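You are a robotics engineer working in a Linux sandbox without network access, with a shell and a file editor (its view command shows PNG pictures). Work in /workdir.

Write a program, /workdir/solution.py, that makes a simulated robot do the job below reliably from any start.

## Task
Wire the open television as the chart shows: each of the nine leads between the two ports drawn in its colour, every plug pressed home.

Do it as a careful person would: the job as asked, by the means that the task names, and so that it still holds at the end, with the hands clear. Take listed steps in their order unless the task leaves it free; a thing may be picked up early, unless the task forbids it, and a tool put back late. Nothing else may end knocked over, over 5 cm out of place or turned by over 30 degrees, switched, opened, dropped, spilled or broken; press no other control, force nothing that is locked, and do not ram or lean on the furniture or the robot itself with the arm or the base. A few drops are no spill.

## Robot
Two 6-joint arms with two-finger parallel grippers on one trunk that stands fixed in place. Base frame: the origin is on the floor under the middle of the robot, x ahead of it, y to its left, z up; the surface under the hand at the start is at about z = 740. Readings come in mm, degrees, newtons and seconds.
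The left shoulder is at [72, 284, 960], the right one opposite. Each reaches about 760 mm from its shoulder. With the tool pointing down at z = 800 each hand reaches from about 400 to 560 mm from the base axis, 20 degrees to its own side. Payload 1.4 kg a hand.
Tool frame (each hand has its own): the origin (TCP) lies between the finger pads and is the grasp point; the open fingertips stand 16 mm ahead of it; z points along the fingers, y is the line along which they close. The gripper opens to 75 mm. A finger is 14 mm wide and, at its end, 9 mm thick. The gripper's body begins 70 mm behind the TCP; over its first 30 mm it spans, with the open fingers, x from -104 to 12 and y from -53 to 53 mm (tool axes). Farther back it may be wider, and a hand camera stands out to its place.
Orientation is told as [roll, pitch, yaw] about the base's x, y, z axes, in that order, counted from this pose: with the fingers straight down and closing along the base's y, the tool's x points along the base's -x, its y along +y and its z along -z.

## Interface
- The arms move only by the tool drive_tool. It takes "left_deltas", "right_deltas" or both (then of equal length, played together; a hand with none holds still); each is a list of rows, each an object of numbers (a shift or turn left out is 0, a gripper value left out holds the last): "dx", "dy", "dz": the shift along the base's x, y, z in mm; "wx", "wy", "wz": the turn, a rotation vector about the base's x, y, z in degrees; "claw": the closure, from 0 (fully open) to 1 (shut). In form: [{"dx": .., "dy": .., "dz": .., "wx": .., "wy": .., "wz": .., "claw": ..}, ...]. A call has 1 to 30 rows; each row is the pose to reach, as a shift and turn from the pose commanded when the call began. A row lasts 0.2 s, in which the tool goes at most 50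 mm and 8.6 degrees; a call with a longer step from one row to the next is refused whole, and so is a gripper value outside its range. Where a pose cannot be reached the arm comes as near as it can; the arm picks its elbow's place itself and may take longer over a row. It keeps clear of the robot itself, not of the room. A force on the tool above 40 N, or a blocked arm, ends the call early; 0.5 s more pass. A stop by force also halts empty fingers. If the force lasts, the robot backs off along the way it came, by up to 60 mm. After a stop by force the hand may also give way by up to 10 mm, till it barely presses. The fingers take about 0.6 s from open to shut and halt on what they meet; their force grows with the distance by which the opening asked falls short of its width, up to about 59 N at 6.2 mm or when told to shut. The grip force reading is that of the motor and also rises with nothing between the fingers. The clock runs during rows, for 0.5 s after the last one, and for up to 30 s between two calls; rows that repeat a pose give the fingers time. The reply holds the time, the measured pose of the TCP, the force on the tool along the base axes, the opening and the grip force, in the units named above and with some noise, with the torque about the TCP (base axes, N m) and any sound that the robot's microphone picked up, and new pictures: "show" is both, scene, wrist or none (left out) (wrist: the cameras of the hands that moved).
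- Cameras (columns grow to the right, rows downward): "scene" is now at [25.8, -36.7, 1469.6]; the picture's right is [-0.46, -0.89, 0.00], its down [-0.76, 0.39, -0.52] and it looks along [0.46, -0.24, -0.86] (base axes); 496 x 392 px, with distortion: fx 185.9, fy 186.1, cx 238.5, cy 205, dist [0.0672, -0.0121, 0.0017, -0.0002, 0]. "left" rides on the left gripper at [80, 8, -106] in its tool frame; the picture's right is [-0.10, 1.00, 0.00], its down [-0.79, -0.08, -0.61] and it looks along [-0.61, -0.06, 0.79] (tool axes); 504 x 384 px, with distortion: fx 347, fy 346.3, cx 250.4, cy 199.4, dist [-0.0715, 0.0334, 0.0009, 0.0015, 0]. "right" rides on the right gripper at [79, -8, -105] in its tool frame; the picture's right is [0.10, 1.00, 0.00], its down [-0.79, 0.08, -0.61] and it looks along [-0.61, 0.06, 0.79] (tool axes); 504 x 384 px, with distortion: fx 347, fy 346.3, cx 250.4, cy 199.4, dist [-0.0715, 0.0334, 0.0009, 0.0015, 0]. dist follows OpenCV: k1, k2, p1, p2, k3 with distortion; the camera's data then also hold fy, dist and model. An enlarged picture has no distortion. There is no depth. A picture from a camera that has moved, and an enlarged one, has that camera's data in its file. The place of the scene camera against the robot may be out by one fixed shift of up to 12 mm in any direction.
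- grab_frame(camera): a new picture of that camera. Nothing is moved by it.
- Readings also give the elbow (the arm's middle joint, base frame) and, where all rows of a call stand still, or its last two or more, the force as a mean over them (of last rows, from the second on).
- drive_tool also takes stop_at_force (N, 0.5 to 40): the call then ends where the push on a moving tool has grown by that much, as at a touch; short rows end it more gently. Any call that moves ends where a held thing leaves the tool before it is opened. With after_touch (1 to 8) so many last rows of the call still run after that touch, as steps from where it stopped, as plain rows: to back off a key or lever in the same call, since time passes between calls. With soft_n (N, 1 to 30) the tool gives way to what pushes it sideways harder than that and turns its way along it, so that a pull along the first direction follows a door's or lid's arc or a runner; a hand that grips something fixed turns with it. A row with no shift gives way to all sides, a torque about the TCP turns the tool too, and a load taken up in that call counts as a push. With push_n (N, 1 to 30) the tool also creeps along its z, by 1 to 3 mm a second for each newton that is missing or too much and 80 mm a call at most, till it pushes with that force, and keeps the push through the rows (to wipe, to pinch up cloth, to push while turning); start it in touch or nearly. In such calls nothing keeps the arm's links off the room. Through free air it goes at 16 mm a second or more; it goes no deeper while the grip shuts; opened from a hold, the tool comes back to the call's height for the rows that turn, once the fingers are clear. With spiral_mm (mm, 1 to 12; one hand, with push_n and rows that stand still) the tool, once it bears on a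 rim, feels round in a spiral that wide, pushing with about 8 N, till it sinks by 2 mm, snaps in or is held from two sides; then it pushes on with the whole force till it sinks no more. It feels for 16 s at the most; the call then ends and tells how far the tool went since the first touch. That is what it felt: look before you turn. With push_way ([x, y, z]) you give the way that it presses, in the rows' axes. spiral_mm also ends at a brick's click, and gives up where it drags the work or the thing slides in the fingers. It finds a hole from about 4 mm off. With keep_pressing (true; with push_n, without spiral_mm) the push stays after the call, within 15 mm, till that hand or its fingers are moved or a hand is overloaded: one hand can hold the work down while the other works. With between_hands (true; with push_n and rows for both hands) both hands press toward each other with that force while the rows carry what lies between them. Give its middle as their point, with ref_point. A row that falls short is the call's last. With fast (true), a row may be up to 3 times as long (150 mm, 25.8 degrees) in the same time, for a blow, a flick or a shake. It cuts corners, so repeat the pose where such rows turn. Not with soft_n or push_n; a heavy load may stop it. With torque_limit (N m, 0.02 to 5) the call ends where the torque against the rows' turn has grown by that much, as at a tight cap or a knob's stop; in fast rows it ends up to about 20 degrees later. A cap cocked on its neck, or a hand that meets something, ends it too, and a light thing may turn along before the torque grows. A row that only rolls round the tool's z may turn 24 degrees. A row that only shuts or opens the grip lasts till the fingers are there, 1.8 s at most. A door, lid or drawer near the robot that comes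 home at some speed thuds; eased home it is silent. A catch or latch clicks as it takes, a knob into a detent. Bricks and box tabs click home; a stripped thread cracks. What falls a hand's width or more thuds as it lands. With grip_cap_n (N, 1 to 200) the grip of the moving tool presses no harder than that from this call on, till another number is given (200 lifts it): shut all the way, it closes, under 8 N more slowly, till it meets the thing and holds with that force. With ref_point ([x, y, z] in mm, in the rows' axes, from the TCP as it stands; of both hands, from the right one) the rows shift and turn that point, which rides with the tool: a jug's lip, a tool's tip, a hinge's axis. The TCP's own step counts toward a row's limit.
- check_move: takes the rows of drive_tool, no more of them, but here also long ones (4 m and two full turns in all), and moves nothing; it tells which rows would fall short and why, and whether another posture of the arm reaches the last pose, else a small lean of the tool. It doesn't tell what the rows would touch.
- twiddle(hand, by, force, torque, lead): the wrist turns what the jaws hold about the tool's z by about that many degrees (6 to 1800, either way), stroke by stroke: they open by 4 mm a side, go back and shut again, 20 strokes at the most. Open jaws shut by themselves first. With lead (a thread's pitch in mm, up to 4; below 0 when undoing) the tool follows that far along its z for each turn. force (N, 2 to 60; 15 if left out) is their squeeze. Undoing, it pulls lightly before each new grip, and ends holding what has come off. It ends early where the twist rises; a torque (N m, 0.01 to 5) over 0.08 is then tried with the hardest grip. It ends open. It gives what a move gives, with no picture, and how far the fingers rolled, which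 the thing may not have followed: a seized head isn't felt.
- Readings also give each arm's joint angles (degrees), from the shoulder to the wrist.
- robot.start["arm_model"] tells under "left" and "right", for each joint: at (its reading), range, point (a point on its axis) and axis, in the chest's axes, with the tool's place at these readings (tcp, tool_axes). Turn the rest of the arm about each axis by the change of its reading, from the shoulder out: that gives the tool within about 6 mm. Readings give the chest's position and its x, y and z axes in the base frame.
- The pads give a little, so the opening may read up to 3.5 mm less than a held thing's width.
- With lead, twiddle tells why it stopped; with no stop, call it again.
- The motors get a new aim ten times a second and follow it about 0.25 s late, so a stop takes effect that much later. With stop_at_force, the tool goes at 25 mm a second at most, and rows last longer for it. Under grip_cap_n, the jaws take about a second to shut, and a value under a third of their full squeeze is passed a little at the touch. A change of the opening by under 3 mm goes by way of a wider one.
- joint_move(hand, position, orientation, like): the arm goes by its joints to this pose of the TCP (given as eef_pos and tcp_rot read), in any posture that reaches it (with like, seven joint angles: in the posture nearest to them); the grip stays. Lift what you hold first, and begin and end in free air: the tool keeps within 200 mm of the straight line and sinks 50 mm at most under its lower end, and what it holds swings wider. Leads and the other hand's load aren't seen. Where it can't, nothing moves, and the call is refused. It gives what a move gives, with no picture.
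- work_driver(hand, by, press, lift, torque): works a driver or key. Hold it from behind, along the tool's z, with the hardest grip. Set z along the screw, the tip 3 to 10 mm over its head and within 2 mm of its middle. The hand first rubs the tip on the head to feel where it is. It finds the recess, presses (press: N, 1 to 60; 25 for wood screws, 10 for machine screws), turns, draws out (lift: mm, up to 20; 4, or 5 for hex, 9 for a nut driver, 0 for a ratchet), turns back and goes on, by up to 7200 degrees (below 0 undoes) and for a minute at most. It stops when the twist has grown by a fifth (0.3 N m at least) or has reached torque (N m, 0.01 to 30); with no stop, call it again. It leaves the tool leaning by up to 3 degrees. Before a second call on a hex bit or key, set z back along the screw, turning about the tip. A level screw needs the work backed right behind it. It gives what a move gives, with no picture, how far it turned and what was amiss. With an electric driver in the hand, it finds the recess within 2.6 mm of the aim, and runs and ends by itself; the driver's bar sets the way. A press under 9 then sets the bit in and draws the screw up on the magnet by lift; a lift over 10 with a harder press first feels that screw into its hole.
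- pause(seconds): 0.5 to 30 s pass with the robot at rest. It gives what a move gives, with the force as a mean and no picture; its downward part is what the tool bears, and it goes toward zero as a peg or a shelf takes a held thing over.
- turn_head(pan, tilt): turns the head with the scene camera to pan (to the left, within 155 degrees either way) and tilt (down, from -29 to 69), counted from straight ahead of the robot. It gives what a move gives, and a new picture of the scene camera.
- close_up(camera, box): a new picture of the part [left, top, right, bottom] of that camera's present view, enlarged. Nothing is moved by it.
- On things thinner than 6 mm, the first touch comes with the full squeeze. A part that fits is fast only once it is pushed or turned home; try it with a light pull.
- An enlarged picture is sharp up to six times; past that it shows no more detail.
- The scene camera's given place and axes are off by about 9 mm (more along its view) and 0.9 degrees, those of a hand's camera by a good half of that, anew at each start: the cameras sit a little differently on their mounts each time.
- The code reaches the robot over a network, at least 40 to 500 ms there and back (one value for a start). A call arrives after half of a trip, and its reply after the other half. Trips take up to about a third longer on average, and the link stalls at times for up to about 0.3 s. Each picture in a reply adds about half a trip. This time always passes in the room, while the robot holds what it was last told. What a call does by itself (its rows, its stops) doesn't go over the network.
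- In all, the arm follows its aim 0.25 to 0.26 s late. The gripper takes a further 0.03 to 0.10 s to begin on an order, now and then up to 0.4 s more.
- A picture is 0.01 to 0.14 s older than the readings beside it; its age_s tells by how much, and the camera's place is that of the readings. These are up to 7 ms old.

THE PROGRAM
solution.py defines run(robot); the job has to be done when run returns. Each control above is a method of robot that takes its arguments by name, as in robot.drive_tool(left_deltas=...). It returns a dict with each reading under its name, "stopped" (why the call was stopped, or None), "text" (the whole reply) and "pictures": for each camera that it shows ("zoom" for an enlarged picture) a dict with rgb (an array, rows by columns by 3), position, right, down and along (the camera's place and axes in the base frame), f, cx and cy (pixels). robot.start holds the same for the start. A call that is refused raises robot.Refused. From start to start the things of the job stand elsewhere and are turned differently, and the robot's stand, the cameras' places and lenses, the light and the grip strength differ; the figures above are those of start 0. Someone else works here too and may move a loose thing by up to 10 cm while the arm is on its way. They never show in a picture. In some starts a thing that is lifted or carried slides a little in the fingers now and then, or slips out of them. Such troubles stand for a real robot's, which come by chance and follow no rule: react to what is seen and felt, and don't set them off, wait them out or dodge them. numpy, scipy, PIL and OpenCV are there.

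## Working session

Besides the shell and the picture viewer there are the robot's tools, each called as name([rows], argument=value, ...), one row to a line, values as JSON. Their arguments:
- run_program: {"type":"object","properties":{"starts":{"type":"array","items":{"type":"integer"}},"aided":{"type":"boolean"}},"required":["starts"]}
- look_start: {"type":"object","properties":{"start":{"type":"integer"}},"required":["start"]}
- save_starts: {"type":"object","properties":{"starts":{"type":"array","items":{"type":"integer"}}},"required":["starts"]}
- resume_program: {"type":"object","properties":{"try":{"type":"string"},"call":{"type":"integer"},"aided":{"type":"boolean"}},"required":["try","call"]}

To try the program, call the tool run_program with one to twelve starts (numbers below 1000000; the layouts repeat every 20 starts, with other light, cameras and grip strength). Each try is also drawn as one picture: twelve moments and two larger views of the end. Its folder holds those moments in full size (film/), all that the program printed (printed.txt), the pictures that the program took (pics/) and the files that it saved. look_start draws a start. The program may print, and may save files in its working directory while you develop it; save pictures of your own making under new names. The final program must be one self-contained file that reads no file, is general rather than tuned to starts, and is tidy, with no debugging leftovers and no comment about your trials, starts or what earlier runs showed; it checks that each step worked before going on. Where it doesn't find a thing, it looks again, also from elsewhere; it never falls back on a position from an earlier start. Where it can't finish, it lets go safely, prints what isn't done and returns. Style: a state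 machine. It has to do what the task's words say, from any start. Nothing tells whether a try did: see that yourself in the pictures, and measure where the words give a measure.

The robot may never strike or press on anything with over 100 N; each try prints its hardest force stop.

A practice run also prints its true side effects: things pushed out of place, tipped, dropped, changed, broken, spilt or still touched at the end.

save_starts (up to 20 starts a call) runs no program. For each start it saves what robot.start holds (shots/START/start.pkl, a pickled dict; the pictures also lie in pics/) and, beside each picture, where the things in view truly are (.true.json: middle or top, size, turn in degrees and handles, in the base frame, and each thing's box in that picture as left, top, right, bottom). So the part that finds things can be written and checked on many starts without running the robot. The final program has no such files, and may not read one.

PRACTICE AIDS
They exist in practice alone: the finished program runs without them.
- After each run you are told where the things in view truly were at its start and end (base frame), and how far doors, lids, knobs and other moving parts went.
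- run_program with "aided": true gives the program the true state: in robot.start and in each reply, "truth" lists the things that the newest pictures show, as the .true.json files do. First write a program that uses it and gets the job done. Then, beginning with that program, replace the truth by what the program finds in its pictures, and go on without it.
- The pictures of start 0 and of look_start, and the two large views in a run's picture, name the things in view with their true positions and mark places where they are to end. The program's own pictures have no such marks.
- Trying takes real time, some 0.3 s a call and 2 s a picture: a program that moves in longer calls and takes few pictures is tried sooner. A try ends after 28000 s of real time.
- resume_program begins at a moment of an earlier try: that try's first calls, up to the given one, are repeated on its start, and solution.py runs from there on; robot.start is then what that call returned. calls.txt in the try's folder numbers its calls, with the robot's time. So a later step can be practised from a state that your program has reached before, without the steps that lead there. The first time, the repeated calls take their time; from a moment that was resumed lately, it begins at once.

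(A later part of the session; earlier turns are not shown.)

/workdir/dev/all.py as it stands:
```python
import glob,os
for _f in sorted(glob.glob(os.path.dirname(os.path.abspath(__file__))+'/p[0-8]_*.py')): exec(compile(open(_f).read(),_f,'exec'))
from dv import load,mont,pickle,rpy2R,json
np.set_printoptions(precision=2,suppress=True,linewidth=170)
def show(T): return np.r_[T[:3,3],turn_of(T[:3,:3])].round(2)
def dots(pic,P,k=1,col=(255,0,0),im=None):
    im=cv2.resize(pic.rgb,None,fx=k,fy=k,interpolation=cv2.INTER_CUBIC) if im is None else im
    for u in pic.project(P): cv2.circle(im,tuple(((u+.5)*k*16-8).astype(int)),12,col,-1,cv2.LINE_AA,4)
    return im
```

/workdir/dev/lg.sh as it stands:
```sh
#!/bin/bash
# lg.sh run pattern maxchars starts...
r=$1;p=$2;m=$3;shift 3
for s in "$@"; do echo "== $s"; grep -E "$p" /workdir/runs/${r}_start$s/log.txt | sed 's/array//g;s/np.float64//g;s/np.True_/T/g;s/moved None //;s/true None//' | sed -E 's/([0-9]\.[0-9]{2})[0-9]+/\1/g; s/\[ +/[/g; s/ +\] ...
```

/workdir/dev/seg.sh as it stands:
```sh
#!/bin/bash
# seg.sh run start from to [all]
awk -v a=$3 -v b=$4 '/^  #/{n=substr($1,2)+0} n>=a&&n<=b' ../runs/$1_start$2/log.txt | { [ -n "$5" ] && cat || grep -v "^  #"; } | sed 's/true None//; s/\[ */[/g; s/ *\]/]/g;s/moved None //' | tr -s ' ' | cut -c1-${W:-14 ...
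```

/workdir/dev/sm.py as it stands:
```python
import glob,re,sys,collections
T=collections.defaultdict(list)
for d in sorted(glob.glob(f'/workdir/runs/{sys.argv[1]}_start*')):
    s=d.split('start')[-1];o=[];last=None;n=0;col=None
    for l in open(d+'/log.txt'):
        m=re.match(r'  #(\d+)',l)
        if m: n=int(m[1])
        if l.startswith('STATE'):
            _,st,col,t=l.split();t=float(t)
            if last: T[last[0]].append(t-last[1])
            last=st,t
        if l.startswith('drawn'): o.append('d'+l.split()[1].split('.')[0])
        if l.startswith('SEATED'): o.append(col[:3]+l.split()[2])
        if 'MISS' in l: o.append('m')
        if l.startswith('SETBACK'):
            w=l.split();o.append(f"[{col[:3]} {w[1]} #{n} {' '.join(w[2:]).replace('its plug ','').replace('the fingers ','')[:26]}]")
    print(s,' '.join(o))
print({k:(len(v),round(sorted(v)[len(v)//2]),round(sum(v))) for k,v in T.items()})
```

run_program(starts=[0,2,3,4,5,7,9,11,12,13,14,17], aided=true)

```text
start 0: the program ran to its end; ended at 760 s after 305 calls; force stops 1, the hardest at 43 N; side effects: tw yellow a on the floor; tw yellow b on the floor; picture: runs/054_start0/film.png
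truly, at the start (base frame, mm): yellow lead middle [388.0, -165.0, 746.0]; yellow plug middle [275.0, -165.0, 748.0], turned -90.0 degrees; yellow plug middle [501.0, -165.0, 748.0], turned -90.0 degrees; blue lead middle [388.0, -200.0, 746.0]; blue plug middle [275.0, -200.0, 748.0], turned -90.0 degrees; blue plug middle [501.0, -200.0, 748.0], turned -90.0 degrees; brown lead middle [388.0, -235.0, 746.0]; brown plug middle [275.0, -235.0, 748.0], turned -90.0 degrees; brown plug middle [501.0, -235.0, 748.0], turned -90.0 degrees; green lead middle [388.0, -270.0, 746.0]; green plug middle [275.0, -270.0, 748.0], turned -90.0 degrees; green plug middle [501.0, -270.0, 748.0], turned -90.0 degrees; white lead middle [388.0, -305.0, 746.0]; white plug middle [275.0, -305.0, 748.0], turned -90.0 degrees; white plug middle [501.0, -305.0, 748.0], turned -90.0 degrees; pink lead middle [388.0, -340.0, 746.0]
truly, at the end (base frame, mm): yellow lead middle [85.0, 533.0, 6.0]; yellow plug middle [180.0, 541.0, 8.0], turned 142.0 degrees; blue lead middle [388.0, -204.0, 746.0]; blue plug middle [275.0, -207.0, 748.0], turned -92.0 degrees; blue plug middle [501.0, -200.0, 748.0], turned -90.0 degrees; brown lead middle [388.0, -235.0, 746.0]; brown plug middle [275.0, -235.0, 748.0], turned -90.0 degrees; brown plug middle [501.0, -235.0, 748.0], turned -90.0 degrees; green lead middle [388.0, -270.0, 746.0]; green plug middle [275.0, -270.0, 748.0], turned -90.0 degrees; green plug middle [501.0, -270.0, 748.0], turned -90.0 degrees; white lead middle [388.0, -305.0, 746.0]; white plug middle [275.0, -305.0, 748.0], turned -90.0 degrees; white plug middle [501.0, -305.0, 748.0], turned -90.0 degrees; pink lead middle [388.0, -340.0, 746.0]; pink plug middle [275.0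, -340.0, 748.0], turned -90.0 degrees
time cap

start 2: the program ran to its end; ended at 293 s after 136 calls; force stops 0; side effects: none; picture: runs/054_start2/film.png
truly, at the start (base frame, mm): yellow lead middle [391.0, -218.0, 746.0]; yellow plug middle [278.0, -211.0, 748.0], turned -94.0 degrees; yellow plug middle [504.0, -226.0, 748.0], turned -94.0 degrees; blue lead middle [389.0, -253.0, 746.0]; blue plug middle [276.0, -246.0, 748.0], turned -94.0 degrees; blue plug middle [501.0, -261.0, 748.0], turned -94.0 degrees; brown lead middle [386.0, -288.0, 746.0]; brown plug middle [274.0, -280.0, 748.0], turned -94.0 degrees; brown plug middle [499.0, -296.0, 748.0], turned -94.0 degrees; green lead middle [384.0, -323.0, 746.0]; green plug middle [271.0, -315.0, 748.0], turned -94.0 degrees; green plug middle [497.0, -331.0, 748.0], turned -94.0 degrees; white lead middle [382.0, -358.0, 746.0]; white plug middle [269.0, -350.0, 748.0], turned -94.0 degrees; white plug middle [494.0, -366.0, 748.0], turned -94.0 degrees; pink lead middle [379.0, -393.0, 746.0]
truly, at the end (base frame, mm): yellow lead middle [389.0, -216.0, 746.0]; yellow plug middle [276.0, -209.0, 748.0], turned -93.0 degrees; yellow plug middle [502.0, -223.0, 748.0], turned -94.0 degrees; blue lead middle [387.0, -250.0, 746.0]; blue plug middle [274.0, -244.0, 748.0], turned -93.0 degrees; blue plug middle [499.0, -258.0, 748.0], turned -94.0 degrees; brown lead middle [385.0, -285.0, 746.0]; brown plug middle [272.0, -279.0, 748.0], turned -93.0 degrees; brown plug middle [497.0, -293.0, 748.0], turned -94.0 degrees; green lead middle [382.0, -320.0, 746.0]; green plug middle [270.0, -313.0, 748.0], turned -93.0 degrees; green plug middle [495.0, -328.0,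 748.0], turned -94.0 degrees; white lead middle [380.0, -355.0, 746.0]; white plug middle [267.0, -348.0, 748.0], turned -93.0 degrees; white plug middle [493.0, -363.0, 748.0], turned -94.0 degrees; pink lead middle [378.0, -390.0, 746.0]
Not done: the pink lead has 0 of its 2 plugs in.
Not done: the brown lead has 0 of its 2 plugs in.
Not done: the white lead has 0 of its 2 plugs in.
Not done: the blue lead has 0 of its 2 plugs in.
Not done: the red lead has 0 of its 2 plugs in.
Not done: the purple lead has 0 of its 2 plugs in.
Not done: the yellow lead has 0 of its 2 plugs in.
Not done: the green lead has 0 of its 2 plugs in.

start 3: the program ran to its end; ended at 561 s after 275 calls; force stops 0; side effects: tw green a on the floor; tw green b on the floor; picture: runs/054_start3/film.png
truly, at the start (base frame, mm): yellow lead middle [382.0, -165.0, 746.0]; yellow plug middle [269.0, -174.0, 748.0], turned -86.0 degrees; yellow plug middle [494.0, -157.0, 748.0], turned -86.0 degrees; blue lead middle [384.0, -200.0, 746.0]; blue plug middle [272.0, -209.0, 748.0], turned -86.0 degrees; blue plug middle [497.0, -191.0, 748.0], turned -86.0 degrees; brown lead middle [387.0, -235.0, 746.0]; brown plug middle [274.0, -244.0, 748.0], turned -86.0 degrees; brown plug middle [500.0, -226.0, 748.0], turned -86.0 degrees; green lead middle [390.0, -270.0, 746.0]; green plug middle [277.0, -278.0, 748.0], turned -86.0 degrees; green plug middle [502.0, -261.0, 748.0], turned -86.0 degrees; white lead middle [392.0, -305.0, 746.0]; white plug middle [280.0, -313.0, 748.0], turned -86.0 degrees; white plug middle [505.0, -296.0, 748.0], turned -86.0 degrees; pink lead middle [395.0, -340.0, 746.0]
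truly, at the end (base frame, mm): yellow lead middle [382.0, -165.0, 746.0]; yellow plug middle [269.0, -174.0, 748.0], turned -86.0 degrees; yellow plug middle [494.0, -157.0, 748.0], turned -86.0 degrees; blue lead middle [384.0, -200.0, 746.0]; blue plug middle [272.0, -209.0, 748.0], turned -86.0 degrees; blue plug middle [497.0, -191.0, 748.0], turned -86.0 degrees; brown lead middle [387.0, -235.0, 746.0]; brown plug middle [274.0, -244.0, 748.0], turned -86.0 degrees; brown plug middle [500.0, -226.0, 748.0], turned -86.0 degrees; white lead middle [392.0, -305.0, 746.0]; white plug middle [280.0, -313.0, 748.0], turned -86.0 degrees; white plug middle [505.0, -296.0, 748.0], turned -86.0 degrees; pink lead middle [395.0, -340.0, 746.0]; pink plug middle [282.0, -348.0, 748.0], turned -86.0 degrees; pink plug middle [508.0, -331.0, 748.0], turned -86.0 degrees; purple lead middle [398.0, -375.0, 746.0]
Stopping: a pose was out of reach.
Not done: the pink lead has 0 of its 2 plugs in.
Not done: the brown lead has 0 of its 2 plugs in.
Not done: the white lead has 0 of its 2 plugs in.
Not done: the blue lead has 0 of its 2 plugs in.
Not done: the red lead has 0 of its 2 plugs in.
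Not done: the purple lead has 0 of its 2 plugs in.
Not done: the yellow lead has 0 of its 2 plugs in.
Not done: the orange lead has 0 of its 2 plugs in.
Not done: the green lead has 0 of its 2 plugs in.

start 4: the program ran to its end; ended at 528 s after 264 calls; force stops 0; side effects: sk blower tipped; sk blower was pushed out of place; picture: runs/054_start4/film.png
truly, at the start (base frame, mm): yellow lead middle [350.0, -215.0, 746.0]; yellow plug middle [237.0, -212.0, 748.0], turned -92.0 degrees; blue lead middle [349.0, -250.0, 746.0]; blue plug middle [236.0, -247.0, 748.0], turned -92.0 degrees; blue plug middle [462.0, -253.0, 748.0], turned -92.0 degrees; brown lead middle [348.0, -285.0, 746.0]; brown plug middle [235.0, -282.0, 748.0], turned -92.0 degrees; brown plug middle [461.0, -288.0, 748.0], turned -92.0 degrees; green lead middle [347.0, -320.0, 746.0]; green plug middle [234.0, -317.0, 748.0], turned -92.0 degrees; green plug middle [460.0, -323.0, 748.0], turned -92.0 degrees; white lead middle [346.0, -355.0, 746.0]; white plug middle [233.0, -352.0, 748.0], turned -92.0 degrees; white plug middle [459.0, -358.0, 748.0], turned -92.0 degrees; pink lead middle [345.0, -390.0, 746.0]; pink plug middle [232.0, -387.0, 748.0], turned -92.0 degrees
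truly, at the end (base frame, mm): yellow lead middle [350.0, -215.0, 746.0]; yellow plug middle [237.0, -212.0, 748.0], turned -91.0 degrees; yellow plug middle [463.0, -218.0, 748.0], turned -92.0 degrees; blue lead middle [349.0, -250.0, 746.0]; blue plug middle [236.0, -247.0, 748.0], turned -91.0 degrees; blue plug middle [462.0, -253.0, 748.0], turned -92.0 degrees; brown lead middle [348.0, -285.0, 746.0]; brown plug middle [235.0, -282.0, 748.0], turned -91.0 degrees; brown plug middle [461.0, -288.0, 748.0], turned -92.0 degrees; green lead middle [347.0, -320.0, 746.0]; green plug middle [234.0, -317.0, 748.0], turned -91.0 degrees; green plug middle [460.0, -323.0, 748.0], turned -92.0 degrees; white lead middle [346.0, -355.0, 746.0]; white plug middle [233.0, -352.0, 748.0], turned -91.0 degrees; white plug middle [459.0, -358.0, 748.0], turned -92.0 degrees; pink lead middle [345.0, -390.0, 746.0]
Not done: the pink lead has 0 of its 2 plugs in.
Not done: the brown lead has 0 of its 2 plugs in.
Not done: the white lead has 0 of its 2 plugs in.
Not done: the blue lead has 0 of its 2 plugs in.
Not done: the red lead has 0 of its 2 plugs in.
Not done: the purple lead has 0 of its 2 plugs in.
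Not done: the yellow lead has 0 of its 2 plugs in.
Not done: the orange lead has 0 of its 2 plugs in.
Not done: the green lead has 0 of its 2 plugs in.

start 5: the program ran to its end; ended at 277 s after 117 calls; force stops 0; side effects: none; picture: runs/054_start5/film.png
truly, at the start (base frame, mm): yellow lead middle [407.0, -176.0, 746.0]; yellow plug middle [294.0, -169.0, 748.0], turned -93.0 degrees; yellow plug middle [520.0, -182.0, 748.0], turned -93.0 degrees; blue lead middle [405.0, -211.0, 746.0]; blue plug middle [292.0, -204.0, 748.0], turned -93.0 degrees; blue plug middle [518.0, -217.0, 748.0], turned -93.0 degrees; brown lead middle [403.0, -246.0, 746.0]; brown plug middle [290.0, -239.0, 748.0], turned -93.0 degrees; brown plug middle [516.0, -252.0, 748.0], turned -93.0 degrees; green lead middle [401.0, -281.0, 746.0]; green plug middle [288.0, -274.0, 748.0], turned -93.0 degrees; green plug middle [514.0, -287.0, 748.0], turned -93.0 degrees; white lead middle [399.0, -316.0, 746.0]; white plug middle [286.0, -309.0, 748.0], turned -93.0 degrees; white plug middle [512.0, -322.0, 748.0], turned -93.0 degrees; pink lead middle [397.0, -350.0, 746.0]
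truly, at the end (base frame, mm): yellow lead middle [318.0, 77.0, 849.0]; yellow plug middle [278.0, 85.0, 792.0], turned -83.0 degrees; yellow plug middle [355.0, 67.0, 795.0], turned -83.0 degrees; blue lead middle [405.0, -211.0, 746.0]; blue plug middle [292.0, -205.0, 748.0], turned -93.0 degrees; blue plug middle [518.0, -217.0, 748.0], turned -93.0 degrees; brown lead middle [403.0, -246.0, 746.0]; brown plug middle [290.0, -240.0, 748.0], turned -93.0 degrees; brown plug middle [516.0, -252.0, 748.0], turned -93.0 degrees; green lead middle [401.0, -281.0, 746.0]; green plug middle [288.0, -275.0, 748.0], turned -93.0 degrees; green plug middle [513.0, -287.0, 748.0], turned -93.0 degrees; white lead middle [399.0, -316.0, 746.0]; white plug middle [286.0, -310.0, 748.0], turned -93.0 degrees; white plug middle [511.0, -322.0, 748.0], turned -93.0 degrees; pink lead middle [397.0, -351.0, 746.0]
Not done: the pink lead has 0 of its 2 plugs in.
Not done: the brown lead has 0 of its 2 plugs in.
Not done: the white lead has 0 of its 2 plugs in.
Not done: the blue lead has 0 of its 2 plugs in.
Not done: the red lead has 0 of its 2 plugs in.
Not done: the purple lead has 0 of its 2 plugs in.
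Not done: the orange lead has 0 of its 2 plugs in.
Not done: the green lead has 0 of its 2 plugs in.

start 7: the program ran to its end; ended at 221 s after 109 calls; force stops 0; side effects: none; picture: runs/054_start7/film.png
truly, at the start (base frame, mm): yellow lead middle [346.0, -215.0, 746.0]; yellow plug middle [233.0, -213.0, 748.0], turned -91.0 degrees; yellow plug middle [459.0, -218.0, 748.0], turned -91.0 degrees; blue lead middle [345.0, -250.0, 746.0]; blue plug middle [232.0, -248.0, 748.0], turned -91.0 degrees; blue plug middle [458.0, -253.0, 748.0], turned -91.0 degrees; brown lead middle [344.0, -285.0, 746.0]; brown plug middle [231.0, -283.0, 748.0], turned -91.0 degrees; brown plug middle [457.0, -288.0, 748.0], turned -91.0 degrees; green lead middle [343.0, -320.0, 746.0]; green plug middle [231.0, -318.0, 748.0], turned -91.0 degrees; green plug middle [456.0, -323.0, 748.0], turned -91.0 degrees; white lead middle [343.0, -355.0, 746.0]; white plug middle [230.0, -353.0, 748.0], turned -91.0 degrees; white plug middle [456.0, -358.0, 748.0], turned -91.0 degrees; pink lead middle [342.0, -390.0, 746.0]
truly, at the end (base frame, mm): yellow lead middle [346.0, -215.0, 746.0]; yellow plug middle [233.0, -213.0, 748.0], turned -91.0 degrees; yellow plug middle [459.0, -218.0, 748.0], turned -91.0 degrees; blue lead middle [410.0, 79.0, 837.0]; blue plug middle [408.0, 26.0, 792.0], turned -81.0 degrees; blue plug middle [444.0, 103.0, 795.0], turned -81.0 degrees; brown lead middle [344.0, -285.0, 746.0]; brown plug middle [231.0, -283.0, 748.0], turned -91.0 degrees; brown plug middle [457.0, -288.0, 748.0], turned -91.0 degrees; green lead middle [343.0, -320.0, 746.0]; green plug middle [230.0, -318.0, 748.0], turned -91.0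 degrees; green plug middle [456.0, -323.0, 748.0], turned -91.0 degrees; white lead middle [343.0, -355.0, 746.0]; white plug middle [230.0, -353.0, 748.0], turned -91.0 degrees; white plug middle [456.0, -358.0, 748.0], turned -91.0 degrees; pink lead middle [342.0, -390.0, 746.0]
Not done: the pink lead has 0 of its 2 plugs in.
Not done: the brown lead has 0 of its 2 plugs in.
Not done: the white lead has 0 of its 2 plugs in.
Not done: the red lead has 0 of its 2 plugs in.
Not done: the purple lead has 0 of its 2 plugs in.
Not done: the yellow lead has 0 of its 2 plugs in.
Not done: the orange lead has 0 of its 2 plugs in.
Not done: the green lead has 0 of its 2 plugs in.

start 9: the program ran to its end; ended at 516 s after 265 calls; force stops 0; side effects: none; picture: runs/054_start9/film.png
truly, at the start (base frame, mm): yellow lead middle [338.0, -165.0, 746.0]; yellow plug middle [225.0, -165.0, 748.0], turned -90.0 degrees; yellow plug middle [451.0, -165.0, 748.0], turned -90.0 degrees; blue lead middle [338.0, -200.0, 746.0]; blue plug middle [225.0, -200.0, 748.0], turned -90.0 degrees; blue plug middle [451.0, -200.0, 748.0], turned -90.0 degrees; brown lead middle [338.0, -235.0, 746.0]; brown plug middle [225.0, -235.0, 748.0], turned -90.0 degrees; brown plug middle [451.0, -235.0, 748.0], turned -90.0 degrees; green lead middle [338.0, -270.0, 746.0]; green plug middle [225.0, -270.0, 748.0], turned -90.0 degrees; green plug middle [451.0, -270.0, 748.0], turned -90.0 degrees; white lead middle [338.0, -305.0, 746.0]; white plug middle [225.0, -305.0, 748.0], turned -90.0 degrees; white plug middle [451.0, -305.0, 748.0], turned -90.0 degrees; pink lead middle [338.0, -340.0, 746.0]
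truly, at the end (base frame, mm): yellow lead middle [338.0, -165.0, 746.0]; yellow plug middle [225.0, -165.0, 748.0], turned -90.0 degrees; yellow plug middle [451.0, -165.0, 748.0], turned -90.0 degrees; blue lead middle [338.0, -200.0, 746.0]; blue plug middle [225.0, -200.0, 748.0], turned -90.0 degrees; blue plug middle [451.0, -200.0, 748.0], turned -90.0 degrees; brown lead middle [456.0, 417.0, 715.0]; brown plug middle [466.0, 437.0, 659.0], turned -65.0 degrees; brown plug middle [481.0, 377.0, 748.0], turned -58.0 degrees; green lead middle [338.0, -270.0, 746.0]; green plug middle [225.0, -270.0, 748.0], turned -90.0 degrees; green plug middle [451.0, -270.0, 748.0], turned -90.0 degrees; white lead middle [338.0, -305.0, 746.0]; white plug middle [225.0, -305.0, 748.0], turned -90.0 degrees; white plug middle [451.0, -305.0, 748.0], turned -90.0 degrees; pink lead middle [338.0, -340.0, 746.0]
Not done: the pink lead has 0 of its 2 plugs in.
Not done: the brown lead has 0 of its 2 plugs in.
Not done: the white lead has 0 of its 2 plugs in.
Not done: the blue lead has 0 of its 2 plugs in.
Not done: the red lead has 0 of its 2 plugs in.
Not done: the purple lead has 0 of its 2 plugs in.
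Not done: the yellow lead has 0 of its 2 plugs in.
Not done: the orange lead has 0 of its 2 plugs in.
Not done: the green lead has 0 of its 2 plugs in.

start 11: the program ran to its end; ended at 764 s after 274 calls; force stops 1, the hardest at 42 N; side effects: tw brown a is still touched; tw brown lead is still touched; picture: runs/054_start11/film.png
truly, at the start (base frame, mm): yellow lead middle [401.0, -225.0, 746.0]; yellow plug middle [289.0, -212.0, 748.0], turned -97.0 degrees; yellow plug middle [513.0, -239.0, 748.0], turned -97.0 degrees; blue lead middle [397.0, -260.0, 746.0]; blue plug middle [284.0, -246.0, 748.0], turned -97.0 degrees; blue plug middle [509.0, -274.0, 748.0], turned -97.0 degrees; brown lead middle [392.0, -295.0, 746.0]; brown plug middle [280.0, -281.0, 748.0], turned -97.0 degrees; brown plug middle [505.0, -308.0, 748.0], turned -97.0 degrees; green lead middle [388.0, -329.0, 746.0]; green plug middle [276.0, -316.0, 748.0], turned -97.0 degrees; green plug middle [500.0, -343.0, 748.0], turned -97.0 degrees; white lead middle [384.0, -364.0, 746.0]; white plug middle [272.0, -351.0, 748.0], turned -97.0 degrees; white plug middle [496.0, -378.0, 748.0], turned -97.0 degrees; pink lead middle [380.0, -399.0, 746.0]
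truly, at the end (base frame, mm): yellow lead middle [401.0, -226.0, 746.0]; blue lead middle [397.0, -260.0, 746.0]; blue plug middle [285.0, -247.0, 748.0], turned -97.0 degrees; blue plug middle [509.0, -274.0, 748.0], turned -97.0 degrees; brown lead middle [351.0, 0.0, 1071.0]; brown plug middle [338.0, -14.0, 1185.0], turned -15.0 degrees; brown plug middle [357.0, -9.0, 961.0], turned -26.0 degrees; green lead middle [388.0, -330.0, 746.0]; green plug middle [276.0, -316.0, 748.0], turned -97.0 degrees; white lead middle [384.0, -365.0, 746.0]; white plug middle [272.0, -351.0, 748.0], turned -97.0 degrees; white plug middle [496.0, -378.0, 748.0], turned -97.0 degrees; pink lead middle [380.0, -399.0, 746.0]; pink plug middle [267.0, -386.0, 748.0], turned -97.0 degrees; purple lead middle [375.0, -434.0, 746.0]; purple plug middle [263.0, -420.0, 748.0], turned -97.0 degrees
time cap

start 12: the program ran to its end; ended at 761 s after 323 calls; force stops 0; side effects: tw brown a is still touched; tw brown b is still touched; tw brown lead is still touched; picture: runs/054_start12/film.png
truly, at the start (base frame, mm): yellow lead middle [393.0, -123.0, 746.0]; yellow plug middle [281.0, -117.0, 748.0], turned -93.0 degrees; yellow plug middle [506.0, -130.0, 748.0], turned -93.0 degrees; blue lead middle [391.0, -158.0, 746.0]; blue plug middle [278.0, -151.0, 748.0], turned -93.0 degrees; blue plug middle [504.0, -165.0, 748.0], turned -93.0 degrees; brown lead middle [389.0, -193.0, 746.0]; brown plug middle [276.0, -186.0, 748.0], turned -93.0 degrees; brown plug middle [502.0, -200.0, 748.0], turned -93.0 degrees; green lead middle [387.0, -228.0, 746.0]; green plug middle [274.0, -221.0, 748.0], turned -93.0 degrees; green plug middle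 [500.0, -235.0, 748.0], turned -93.0 degrees; white lead middle [385.0, -263.0, 746.0]; white plug middle [272.0, -256.0, 748.0], turned -93.0 degrees; white plug middle [498.0, -270.0, 748.0], turned -93.0 degrees; pink lead middle [383.0, -298.0, 746.0]
truly, at the end (base frame, mm): yellow lead middle [393.0, -123.0, 746.0]; yellow plug middle [280.0, -117.0, 748.0], turned -93.0 degrees; blue lead middle [391.0, -158.0, 746.0]; blue plug middle [278.0, -152.0, 748.0], turned -93.0 degrees; blue plug middle [504.0, -165.0, 748.0], turned -94.0 degrees; brown lead middle [370.0, -16.0, 1140.0]; brown plug middle [359.0, -17.0, 1252.0], turned -31.0 degrees; brown plug middle [378.0, -20.0, 1029.0], turned -58.0 degrees; green lead middle [387.0, -228.0, 746.0]; green plug middle [274.0, -222.0, 748.0], turned -93.0 degrees; green plug middle [500.0, -235.0, 748.0], turned -94.0 degrees; white lead middle [385.0, -263.0, 746.0]; white plug middle [272.0, -257.0, 748.0], turned -93.0 degrees; white plug middle [498.0, -270.0, 748.0], turned -94.0 degrees; pink lead middle [383.0, -298.0, 746.0]; pink plug middle [270.0, -292.0, 748.0], turned -93.0 degrees
time cap

start 13: the program ran to its end; ended at 228 s after 110 calls; force stops 0; side effects: none; picture: runs/054_start13/film.png
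truly, at the start (base frame, mm): yellow lead middle [340.0, -167.0, 746.0]; yellow plug middle [227.0, -167.0, 748.0], turned -90.0 degrees; yellow plug middle [453.0, -168.0, 748.0], turned -90.0 degrees; blue lead middle [340.0, -202.0, 746.0]; blue plug middle [227.0, -202.0, 748.0], turned -90.0 degrees; blue plug middle [453.0, -203.0, 748.0], turned -90.0 degrees; brown lead middle [340.0, -237.0, 746.0]; brown plug middle [227.0, -237.0, 748.0], turned -90.0 degrees; brown plug middle [453.0, -238.0, 748.0], turned -90.0 degrees; green lead middle [340.0, -272.0, 746.0]; green plug middle [227.0, -272.0, 748.0], turned -90.0 degrees; green plug middle [453.0, -273.0, 748.0], turned -90.0 degrees; white lead middle [340.0, -307.0, 746.0]; white plug middle [227.0, -307.0, 748.0], turned -90.0 degrees; white plug middle [453.0, -308.0, 748.0], turned -90.0 degrees; pink lead middle [340.0, -342.0, 746.0]
truly, at the end (base frame, mm): yellow lead middle [339.0, -167.0, 746.0]; yellow plug middle [226.0, -167.0, 748.0], turned -90.0 degrees; yellow plug middle [452.0, -167.0, 748.0], turned -90.0 degrees; blue lead middle [339.0, -202.0, 746.0]; blue plug middle [226.0, -202.0, 748.0], turned -90.0 degrees; blue plug middle [452.0, -202.0, 748.0], turned -90.0 degrees; brown lead middle [339.0, -237.0, 746.0]; brown plug middle [226.0, -237.0, 748.0], turned -90.0 degrees; brown plug middle [452.0, -237.0, 748.0], turned -90.0 degrees; green lead middle [339.0, -272.0, 746.0]; green plug middle [226.0, -272.0, 748.0], turned -90.0 degrees; green plug middle [452.0, -272.0, 748.0], turned -90.0 degrees; white lead middle [339.0, -307.0, 746.0]; white plug middle [226.0, -307.0, 748.0], turned -90.0 degrees; white plug middle [452.0, -307.0, 748.0], turned -90.0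 degrees; pink lead middle [339.0, -342.0, 746.0]
Not done: the pink lead has 0 of its 2 plugs in.
Not done: the brown lead has 0 of its 2 plugs in.
Not done: the white lead has 0 of its 2 plugs in.
Not done: the blue lead has 0 of its 2 plugs in.
Not done: the red lead has 0 of its 2 plugs in.
Not done: the yellow lead has 0 of its 2 plugs in.
Not done: the orange lead has 0 of its 2 plugs in.
Not done: the green lead has 0 of its 2 plugs in.

start 14: the program ran to its end; ended at 300 s after 144 calls; force stops 0; side effects: sk blower tipped; sk blower was pushed out of place; picture: runs/054_start14/film.png
truly, at the start (base frame, mm): yellow lead middle [336.0, -171.0, 746.0]; yellow plug middle [223.0, -174.0, 748.0], turned -89.0 degrees; blue lead middle [337.0, -206.0, 746.0]; blue plug middle [224.0, -209.0, 748.0], turned -89.0 degrees; blue plug middle [450.0, -204.0, 748.0], turned -89.0 degrees; brown lead middle [337.0, -241.0, 746.0]; brown plug middle [224.0, -244.0, 748.0], turned -89.0 degrees; brown plug middle [450.0, -239.0, 748.0], turned -89.0 degrees; green lead middle [338.0, -276.0, 746.0]; green plug middle [225.0, -279.0, 748.0], turned -89.0 degrees; green plug middle [451.0, -274.0, 748.0], turned -89.0 degrees; white lead middle [339.0, -311.0, 746.0]; white plug middle [226.0, -314.0, 748.0], turned -89.0 degrees; white plug middle [452.0, -309.0, 748.0], turned -89.0 degrees; pink lead middle [339.0, -346.0, 746.0]; pink plug middle [227.0, -348.0, 748.0], turned -89.0 degrees
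truly, at the end (base frame, mm): yellow lead middle [336.0, -171.0, 746.0]; yellow plug middle [223.0, -174.0, 748.0], turned -89.0 degrees; yellow plug middle [449.0, -169.0, 748.0], turned -89.0 degrees; blue lead middle [337.0, -206.0, 746.0]; blue plug middle [224.0, -209.0, 748.0], turned -89.0 degrees; blue plug middle [450.0, -204.0, 748.0], turned -89.0 degrees; brown lead middle [337.0, -241.0, 746.0]; brown plug middle [224.0, -244.0, 748.0], turned -89.0 degrees; brown plug middle [450.0, -239.0, 748.0], turned -89.0 degrees; green lead middle [338.0, -276.0, 746.0]; green plug middle [225.0, -279.0, 748.0], turned -89.0 degrees; green plug middle [451.0, -274.0, 748.0], turned -89.0 degrees; white lead middle [339.0, -311.0, 746.0]; white plug middle [226.0, -314.0, 748.0], turned -89.0 degrees; white plug middle [452.0, -309.0, 748.0], turned -89.0 degrees; pink lead middle [339.0, -346.0, 746.0]
Not done: the pink lead has 0 of its 2 plugs in.
Not done: the brown lead has 0 of its 2 plugs in.
Not done: the white lead has 0 of its 2 plugs in.
Not done: the blue lead has 0 of its 2 plugs in.
Not done: the red lead has 0 of its 2 plugs in.
Not done: the purple lead has 0 of its 2 plugs in.
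Not done: the yellow lead has 0 of its 2 plugs in.
Not done: the green lead has 0 of its 2 plugs in.

start 17: the program ran to its end; ended at 732 s after 332 calls; force stops 0; side effects: none; picture: runs/054_start17/film.png
truly, at the start (base frame, mm): yellow lead middle [334.0, -169.0, 746.0]; yellow plug middle [221.0, -174.0, 748.0], turned -87.0 degrees; yellow plug middle [447.0, -165.0, 748.0], turned -87.0 degrees; blue lead middle [336.0, -204.0, 746.0]; blue plug middle [223.0, -209.0, 748.0], turned -87.0 degrees; blue plug middle [448.0, -199.0, 748.0], turned -87.0 degrees; brown lead middle [337.0, -239.0, 746.0]; brown plug middle [224.0, -244.0, 748.0], turned -87.0 degrees; brown plug middle [450.0, -234.0, 748.0], turned -87.0 degrees; green lead middle [339.0, -274.0, 746.0]; green plug middle [226.0, -279.0, 748.0], turned -87.0 degrees; green plug middle [452.0, -269.0, 748.0], turned -87.0 degrees; white lead middle [340.0, -309.0, 746.0]; white plug middle [227.0, -314.0, 748.0], turned -87.0 degrees; white plug middle [453.0, -304.0, 748.0], turned -87.0 degrees; pink lead middle [342.0, -344.0, 746.0]
truly, at the end (base frame, mm): yellow lead middle [407.0, -199.0, 761.0]; yellow plug middle [457.0, -156.0, 749.0], turned -91.0 degrees; yellow plug middle [338.0, -200.0, 752.0], turned 153.0 degrees; blue lead middle [336.0, -206.0, 746.0]; blue plug middle [223.0, -210.0, 748.0], turned -88.0 degrees; blue plug middle [448.0, -201.0, 748.0], turned -87.0 degrees; brown lead middle [337.0, -241.0, 746.0]; brown plug middle [224.0, -245.0, 748.0], turned -88.0 degrees; brown plug middle [450.0, -236.0, 748.0], turned -87.0 degrees; green lead middle [338.0, -276.0, 746.0]; green plug middle [225.0, -280.0, 748.0], turned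 -88.0 degrees; green plug middle [451.0, -271.0, 748.0], turned -87.0 degrees; white lead middle [340.0, -311.0, 746.0]; white plug middle [227.0, -315.0, 748.0], turned -88.0 degrees; white plug middle [453.0, -306.0, 748.0], turned -87.0 degrees; pink lead middle [341.0, -346.0, 746.0]
Not done: the pink lead has 0 of its 2 plugs in.
Not done: the brown lead has 0 of its 2 plugs in.
Not done: the white lead has 0 of its 2 plugs in.
Not done: the blue lead has 0 of its 2 plugs in.
Not done: the red lead has 0 of its 2 plugs in.
Not done: the purple lead has 0 of its 2 plugs in.
Not done: the yellow lead has 0 of its 2 plugs in.
Not done: the orange lead has 0 of its 2 plugs in.
Not done: the green lead has 0 of its 2 plugs in.
```

```bash
cd /workdir/dev; python sm.py 054; W=120 ./lg.sh 054 "tongue|twist|pinch|stretched|hung|SETBACK" 900 0 3 4 9 11 12 17
```

```text
0 d0 yel1 yel5 [yel out #104 yellow 5 0.0] [yel straighten #172 isn't where it should be] [yel take #195 a move was stopped (stoppe] [yel take #265 isn't where it should be] [yel straighten #280 a move was stopped (stoppe] [yel straighten #289 isn't where it should be] [yel pick #301 isn't where it was seen]
11 d0 bro3 bro7 [bro out #105 brown 7 0.51] [bro take #183 a move was stopped (stoppe] [bro straighten #216 isn't where it should be] [bro take #258 isn't where it should be]
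12 d0 bro3 m m bro7 [bro out #126 brown 7 0.32] [bro give #155 isn't where it should be] [bro take #217 missed its plug] [bro take #291 missed its plug]
13 d0 pur12 pur15
14 d0 [ora pick #28 missed its tongue] ora8 m ora11
17 d0 m yel1 yel5 [yel out #124 yellow 5 0.0] [yel unplug #142 missed its plug] [yel unplug #163 missed its plug] [yel unplug #184 missed its plug] [yel unplug #204 missed its plug] [yel unplug #224 missed its plug] [yel straighten #285 isn't where it should be] [yel straighten #305 isn't where it should be] [yel take #319 isn't where it should be]
2 d0 [ora pick #28 missed its tongue] ora8 ora11
3 d0 gre0 m gre4 [gre out #118 green 4 0.62] [gre straighten #168 missed its cable] [gre take #196 isn't where it should be] [gre pick #213 a pose was out of reach] [gre recover #217 a pose was out of reach] [gre recover #221 a pose was out of reach] [gre pick #232 isn't where it was seen] [gre pick #246 isn't where it was seen] [gre pick #262 a pose was out of reach] [gre recover #266 a pose was out of reach] [gre recover #270 a pose was out of reach] [gre recover #274 a pose was out of reach]
4 d0 [red pick #20 a move was stopped (stoppe] m red2 red6 [red out #139 red 6 0.0] [red give #168 isn't where it should be] [red give #185 isn't where it should be] [red give #200 isn't where it should be] [red give #213 isn't where it should be] [red give #228 isn't where it should be] [red give #241 isn't where it should be] [red give #255 isn't where it should be]
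5 d0 yel1 yel5
7 d0 blu13 blu16
9 d0 bro3 m bro7 [bro out #120 brown 7 0.54] [bro unplug #137 missed its plug] [bro unplug #158 missed its plug] [bro unplug #178 missed its plug] [bro unplug #199 missed its plug] [bro give #227 isn't where it should be] [bro give #236 isn't where it should be] [bro give #246 isn't where it should be] [bro give #256 isn't where it should be]
{'survey': (12, 10, 123), 'draw_tray': (12, 3, 35), 'choose': (44, 7, 424), 'find': (20, 2, 48), 'pick': (20, 32, 599), 'stand': (20, 14, 278), 'take': (20, 37, 737), 'carry': (12, 10, 122), 'insert': (24, 33, 836), 'hand_over': (12, 27, 333), 'carry_on': (12, 12, 148), 'unplug': (16, 28, 454), 'give': (17, 29, 548), 'resume': (17, 9, 148), 'straighten': (12, 68, 834), 'recover': (47, 3, 118), 'give_up': (3, 4, 22)}
== 0
SETBACK out yellow 5 0.0; tongue -1.1; hung 147 [100.7 -0.2 436.4] tilt 178.86 hd 39.12 moved [-5.7 10.7 14. 1. 0.2 -0.8] sh 0.74 true 178; pinch 1; stretched [6.3 -7.9 -184.7] [-0.4 0.2 5.9] 2.4; twist -33.95 [-1.5 -21.7 -212.1]; twist -42.34 [4.8 -22.1 -212.4]; twist 47.48 [2.8 -24.2 -209.5];SETBACK straighten its plug isn't where it should be;SETBACK take a move was stopped (stopped in row 2 (left hand): the force on the tool passed its limit at 43 N (the readi; hung 206 [104.3 5.6 422.6] tilt 178.18 hd 16.82 moved [-0.9 7.9 1.6 2.6 0.6 -2.1] sh 0.82 true 177; pinch 1; stretched [11.8 2. -51.8] [0. -2.7 17.] 2.9; twist 18.18 [25.3 -1.7 -204.3]; twist -21.54 [24.8 -0.6 -205.3]; twist -52.39 [29.7 -2.8 -202.4]; twist 42.35 [31.9 -1.5 -202.]; twist 23.68 [9.6 -0.8 -208.1]; twist -27.4 [27.6 -5.8 -203.5];SETBACK take its plug isn't where it should be; hung 276 [104.7 10.1 428.1] tilt 178.

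== 3
SETBACK out green 4 0.62; tongue -6.8; tongue -0.3; hung 165 [77.2 -42.5 444.5] tilt 178.04 hd -147.7 moved [1.8 11.1 4.5 -1.7 -0.6 1.3] sh 0.82 true 177; pinch 0;SETBACK straighten the fingers missed its cable;SETBACK take its plug isn't where it should be;SETBACK pick a pose was out of reach;SETBACK recover a pose was out of reach;SETBACK recover a pose was out of reach;SETBACK pick its plug isn't where it was seen;SETBACK pick its plug isn't where it was seen;SETBACK pick a pose was out of reach;SETBACK recover a pose was out of reach;SETBACK recover a pose was out of reach;SETBACK recover a pose was out of reach;

== 4
SETBACK pick a move was stopped (stopped in row 13 (right hand): the arm was blocked (hand on something outside); the co;SETBACK out red 6 0.0;SETBACK give its plug isn't where it should be;SETBACK give its plug isn't where it should be;SETBACK give its plug isn't where it should be;SETBACK give its plug isn't where it should be;SETBACK give its plug isn't where it should be;SETBACK give its plug isn't where it should be;SETBACK give its plug isn't where it should be;

== 9
SETBACK out brown 7 0.54;SETBACK unplug the fingers missed its plug;SETBACK unplug the fingers missed its plug;SETBACK unplug the fingers missed its plug;SETBACK unplug the fingers missed its plug;SETBACK give its plug isn't where it should be;SETBACK give its plug isn't where it should be;SETBACK give its plug isn't where it should be;SETBACK give its plug isn't where it should be;

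== 11
SETBACK out brown 7 0.51; tongue -0.8; hung 148 [39.8 25.8 450.1] tilt 178.78 hd 43.97 moved [-6.4 -2.5 22.5 1.9 0.5 -1.5] sh 0.77 true 178; pinch 0; stretched [12.4 -2.6 -90.5] [1.3 0. 10.9] 3.1; twist 8.94 [-10.6 -28.8 -203.];SETBACK take a move was stopped (stopped in row 4 (left hand): the force on the tool passed its limit at 42 N (the readi; hung 194 [35.8 34.7 439.] tilt 176.15 hd 172.59 moved [1. 4.8 10.9 -2.1 -0.7 1.7] sh 0.56 true 177; pinch 0; stretched [13.9 -6.6 -54.1] [0.8 -3.5 17.] 3.2; twist -20.43 [22.8 -5.5 -201.]; twist -54.78 [27.1 -5.3 -199.5]; twist 53.3 [28.9 -2.3 -201.4]; twist 32.43 [10.8 -14.1 -204.9];SETBACK straighten its plug isn't where it should be; hung 225 [40.3 30.9 427.] tilt 178.93 hd 41.02 moved [-0.7 -1.2 -1.4 1.7 0.6 -1.4] sh 0.75 true 175; pinch 0; stretched [14.7 -3.8 -57.7] [-0.5 -2.8 17.1] 2.8; twist -84.05 [0.9 31.8 -179.]; twist 11.6 [23. 0.2 

== 12
SETBACK out brown 7 0.32;SETBACK give its plug isn't where it should be; tongue -0.1; hung 182 [75.5 -42.5 455.3] tilt 178.73 hd -67.66 moved [7.5 -5.2 15.1 0. 0.1 -0.1] sh 0.7 true 173; pinch 0; stretched [0.6 -6.9 -146.9] [-1.6 2.3 9.2] 1.9; twist -49.71 [-8.5 -23.9 -207.]; twist -10.51 [0.1 -22.7 -206.6];SETBACK take the fingers missed its plug; hung 228 [79.8 -40.2 438.7] tilt 178.31 hd -123.84 moved [9.7 -8.3 -4.2 -0.6 -0.2 0.4] sh 0.6 true 178; pinch 0; stretched [5. -8.1 -53.1] [-0.7 -1.4 15.9] 2.7; twist 26.5 [23.9 -7. -204.]; twist 34.21 [10.8 -10.5 -208.1]; twist 25.93 [25.1 -8.1 -204.5]; twist 21.99 [15.4 -10.6 -210.2]; twist 25.42 [23.9 -9.1 -204.5]; twist 35.04 [12.3 -9.8 -208.];SETBACK take the fingers missed its plug; hung 302 [80.4 -46.4 440.1] tilt 178.55 hd -84.47 moved [4.7 -10.5 -2.9 0.6 0.1 -0.5] sh 0.72 true 178; pinch 0; stretched [4.1 -7.2 -49.7] [-2.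 -2.8 18.1] 0

== 17
SETBACK out yellow 5 0.0;SETBACK unplug the fingers missed its plug;SETBACK unplug the fingers missed its plug;SETBACK unplug the fingers missed its plug;SETBACK unplug the fingers missed its plug;SETBACK unplug the fingers missed its plug; tongue -6.8; tongue -0.2; hung 275 [100.3 -9.3 444.9] tilt 178.49 hd -31.64 moved [-23. -7.5 3.1 0.7 0.3 -0.4] sh 0.81 true 178; pinch 1; stretched [1.2 0.2 -255.7] [-0.2 0. 1.3] 0.0;SETBACK straighten its plug isn't where it should be; hung 294 [99.9 -6.7 459.3] tilt 177.45 hd -32.6 moved [-20.4 -6.8 16.7 1.8 0.4 -1.4] sh 0.66 true 177; pinch 1; stretched [0.3 -1.7 -252.7] [1. -0.9 1.3] 0.1;SETBACK straighten its plug isn't where it should be;SETBACK take its plug isn't where it should be;
```

```bash
cd /workdir/dev; W=150 ./seg.sh 054 0 148 196 | cut -c1-170; W=150 ./seg.sh 054 0 183 196 all | grep '#'; python kv.py 054 0:156 0:160 0:166 0:171 11:157 12:191 12:196 0:184 0:188 11:172 12:208 12:215
```

```text
 hang before 149 R [350.2 -17.7 1226.] L [351.3 -15.9 1162.6] [([364.0, -22.0, 1193.0], -6.0, 178), ([383.0, -70.0, 983.0], 43.0, 34)]
 pinch 1
 stretched [6.3 -7.9 -184.7] [-0.4 0.2 5.9] 2.4
 hang taut 152 R [354.3 -18.4 1265.1] L [355.2 -17.5 1054.] [([368.0, -22.0, 1231.0], -7.0, 175), ([390.0, -57.0, 1012.0], 35.0, 41)]
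 close 158 [103.1 -17.2 220.7] tilt 21.14 hd 167.44 moved [19.4 -9.2 -0.1 -13.7 16.5 32.1] sh 0.51 true 32
 hang free 158 R [344.4 -16.5 1275.5] L [306.4 31.6 1039.9] [([363.0, -17.0, 1241.0], -41.0, 174), ([365.0, -48.0, 1021.0], -10.0, 32)]
 twist -33.95 [-1.5 -21.7 -212.1]
 close 162 [115.4 -24.5 221.6] tilt 24.77 hd -98.61 moved [9.3 -27.8 0.7 21.5 12.4 10.4] sh 0.84 true 32
 hang free 162 R [347.9 -16.7 1276.3] L [319.9 41.6 1041.3] [([364.0, -18.0, 1241.0], -25.0, 178), ([370.0, -46.0, 1021.0], 7.0, 32)]
 twist -42.34 [4.8 -22.1 -212.4]
 close 170 [107.9 -26.1 225.1] tilt 26.76 hd -144.73 moved [21.8 -18.4 -2.5 -15.3 23. -49.5] sh 0.79 true 33
 hang free 170 R [345.2 -17.5 1276.6] L [306.6 30.3 1041.2] [([363.0, -18.0, 1241.0], -42.0, 177), ([365.0, -46.0, 1021.0], -10.0, 33)]
 twist 47.48 [2.8 -24.2 -209.5]
 close 173 [109.3 -17.5 232.3] tilt 21.2 hd -131.19 moved [20.1 -6.9 -9.4 -18. 13.5 -68.2] sh 0.37 true 33
SETBACK straighten its plug isn't where it should be
STATE recover yellow 390.6
STATE resume yellow 390.6
STATE stand yellow 404.0
sight right 20 [3.9 2.6 2.7 0.5 -0.2 -0.8] 0.96
 held 179 a -99.2 grip [20. 0.4 10.5] moved [-0.5 -0.3 -1.3] sh 0.89 tilt 78.68 true 78
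 truth standing [([335.0, -242.0, 863.0], -179.0, 60), ([289.0, -81.0, 777.0], -123.0, 90)]
STATE take yellow 417.9
angle 12
sight left 20 [-7.4 -6.6 9.5 -5.2 -3. -0.9] 0.38
sight left 90 [-10.1 -10.2 18.4 -5.2 -3.3 -0.7] 0.45
sight left 90 [-10.7 -6.5 -6.9 -1.6 -0.2 0.6] 0.92
sight left 0 [4.5 1.1 1.5 -0.1 0.2 0.2] 0.79
 close 187 [41.3 -63.4 -17.7] tilt 37.55 hd -76.85 moved [5.4 -24.7 -1.5 -12.3 -23. 19.2] sh 0.44 true 90
 wrong -21.82
 close 190 [36.3 -91.5 -17.7] tilt 54.19 hd -89.85 moved [-27.4 4.3 6.8 -11.3 -37.7 9.8] sh 0.76 true 90
 wrong -39.19
 close 193 [40.7 -110.1 -17.7] tilt 55.85 hd -93.93 moved [-10.4 12.5 10.1 -4.9 -22.8 -26.9] sh 0.42 true 91
 wrong -40.79
SETBACK take a move was stopped (stopped in row 2 (left hand): the force on the tool passed its limit at 43 N (the readings are from after the stop); 
STATE recover yellow 454.9

 #184 l t=427 n=7 [67.8 -39.6 64.9 -19. -19.4 -88.9] F [2.4 -2. 0.5] w 50.0 
 #186 l t=430 n=11 [65.8 -39.8 55.7 -19. -18.7 -88.8] F [1.5 0. -1.5] w 32.9 
 #188 r t=435 n=4 [82.2 -261.6 74.6 30.4 30. -86.6] F [-2.7 2.9 -0.2] w 6.7 
 #189 l t=439 n=14 [35. -30.1 55.5 -14. -28.5 -109.3] F [-0.3 0.6 -0.5] w 32.9 
 #191 r t=443 n=4 [89.6 -284.3 74.9 30.5 29.8 -86.7] F [-1.1 1.6 0.3] w 6.7 
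 #192 l t=447 n=14 [43.4 -40. 44.1 -31.7 -42.5 -119.2] F [0. 1.5 -1.3] w 32.9 
 #194 l t=454 n=16 [74.1 -64.1 42. -49.1 -60.5 -82.9] F [-7.4 12.3 28.] w 32.9 
 #195 l t=455 n=13 [79.1 -63.2 43.4 -47.9 -60.8 -82.] F [0.3 -0.2 0.7] w 32.9 stops so far: 1, the hardest at 43 N | stopped in row 2 (left hand): the
```

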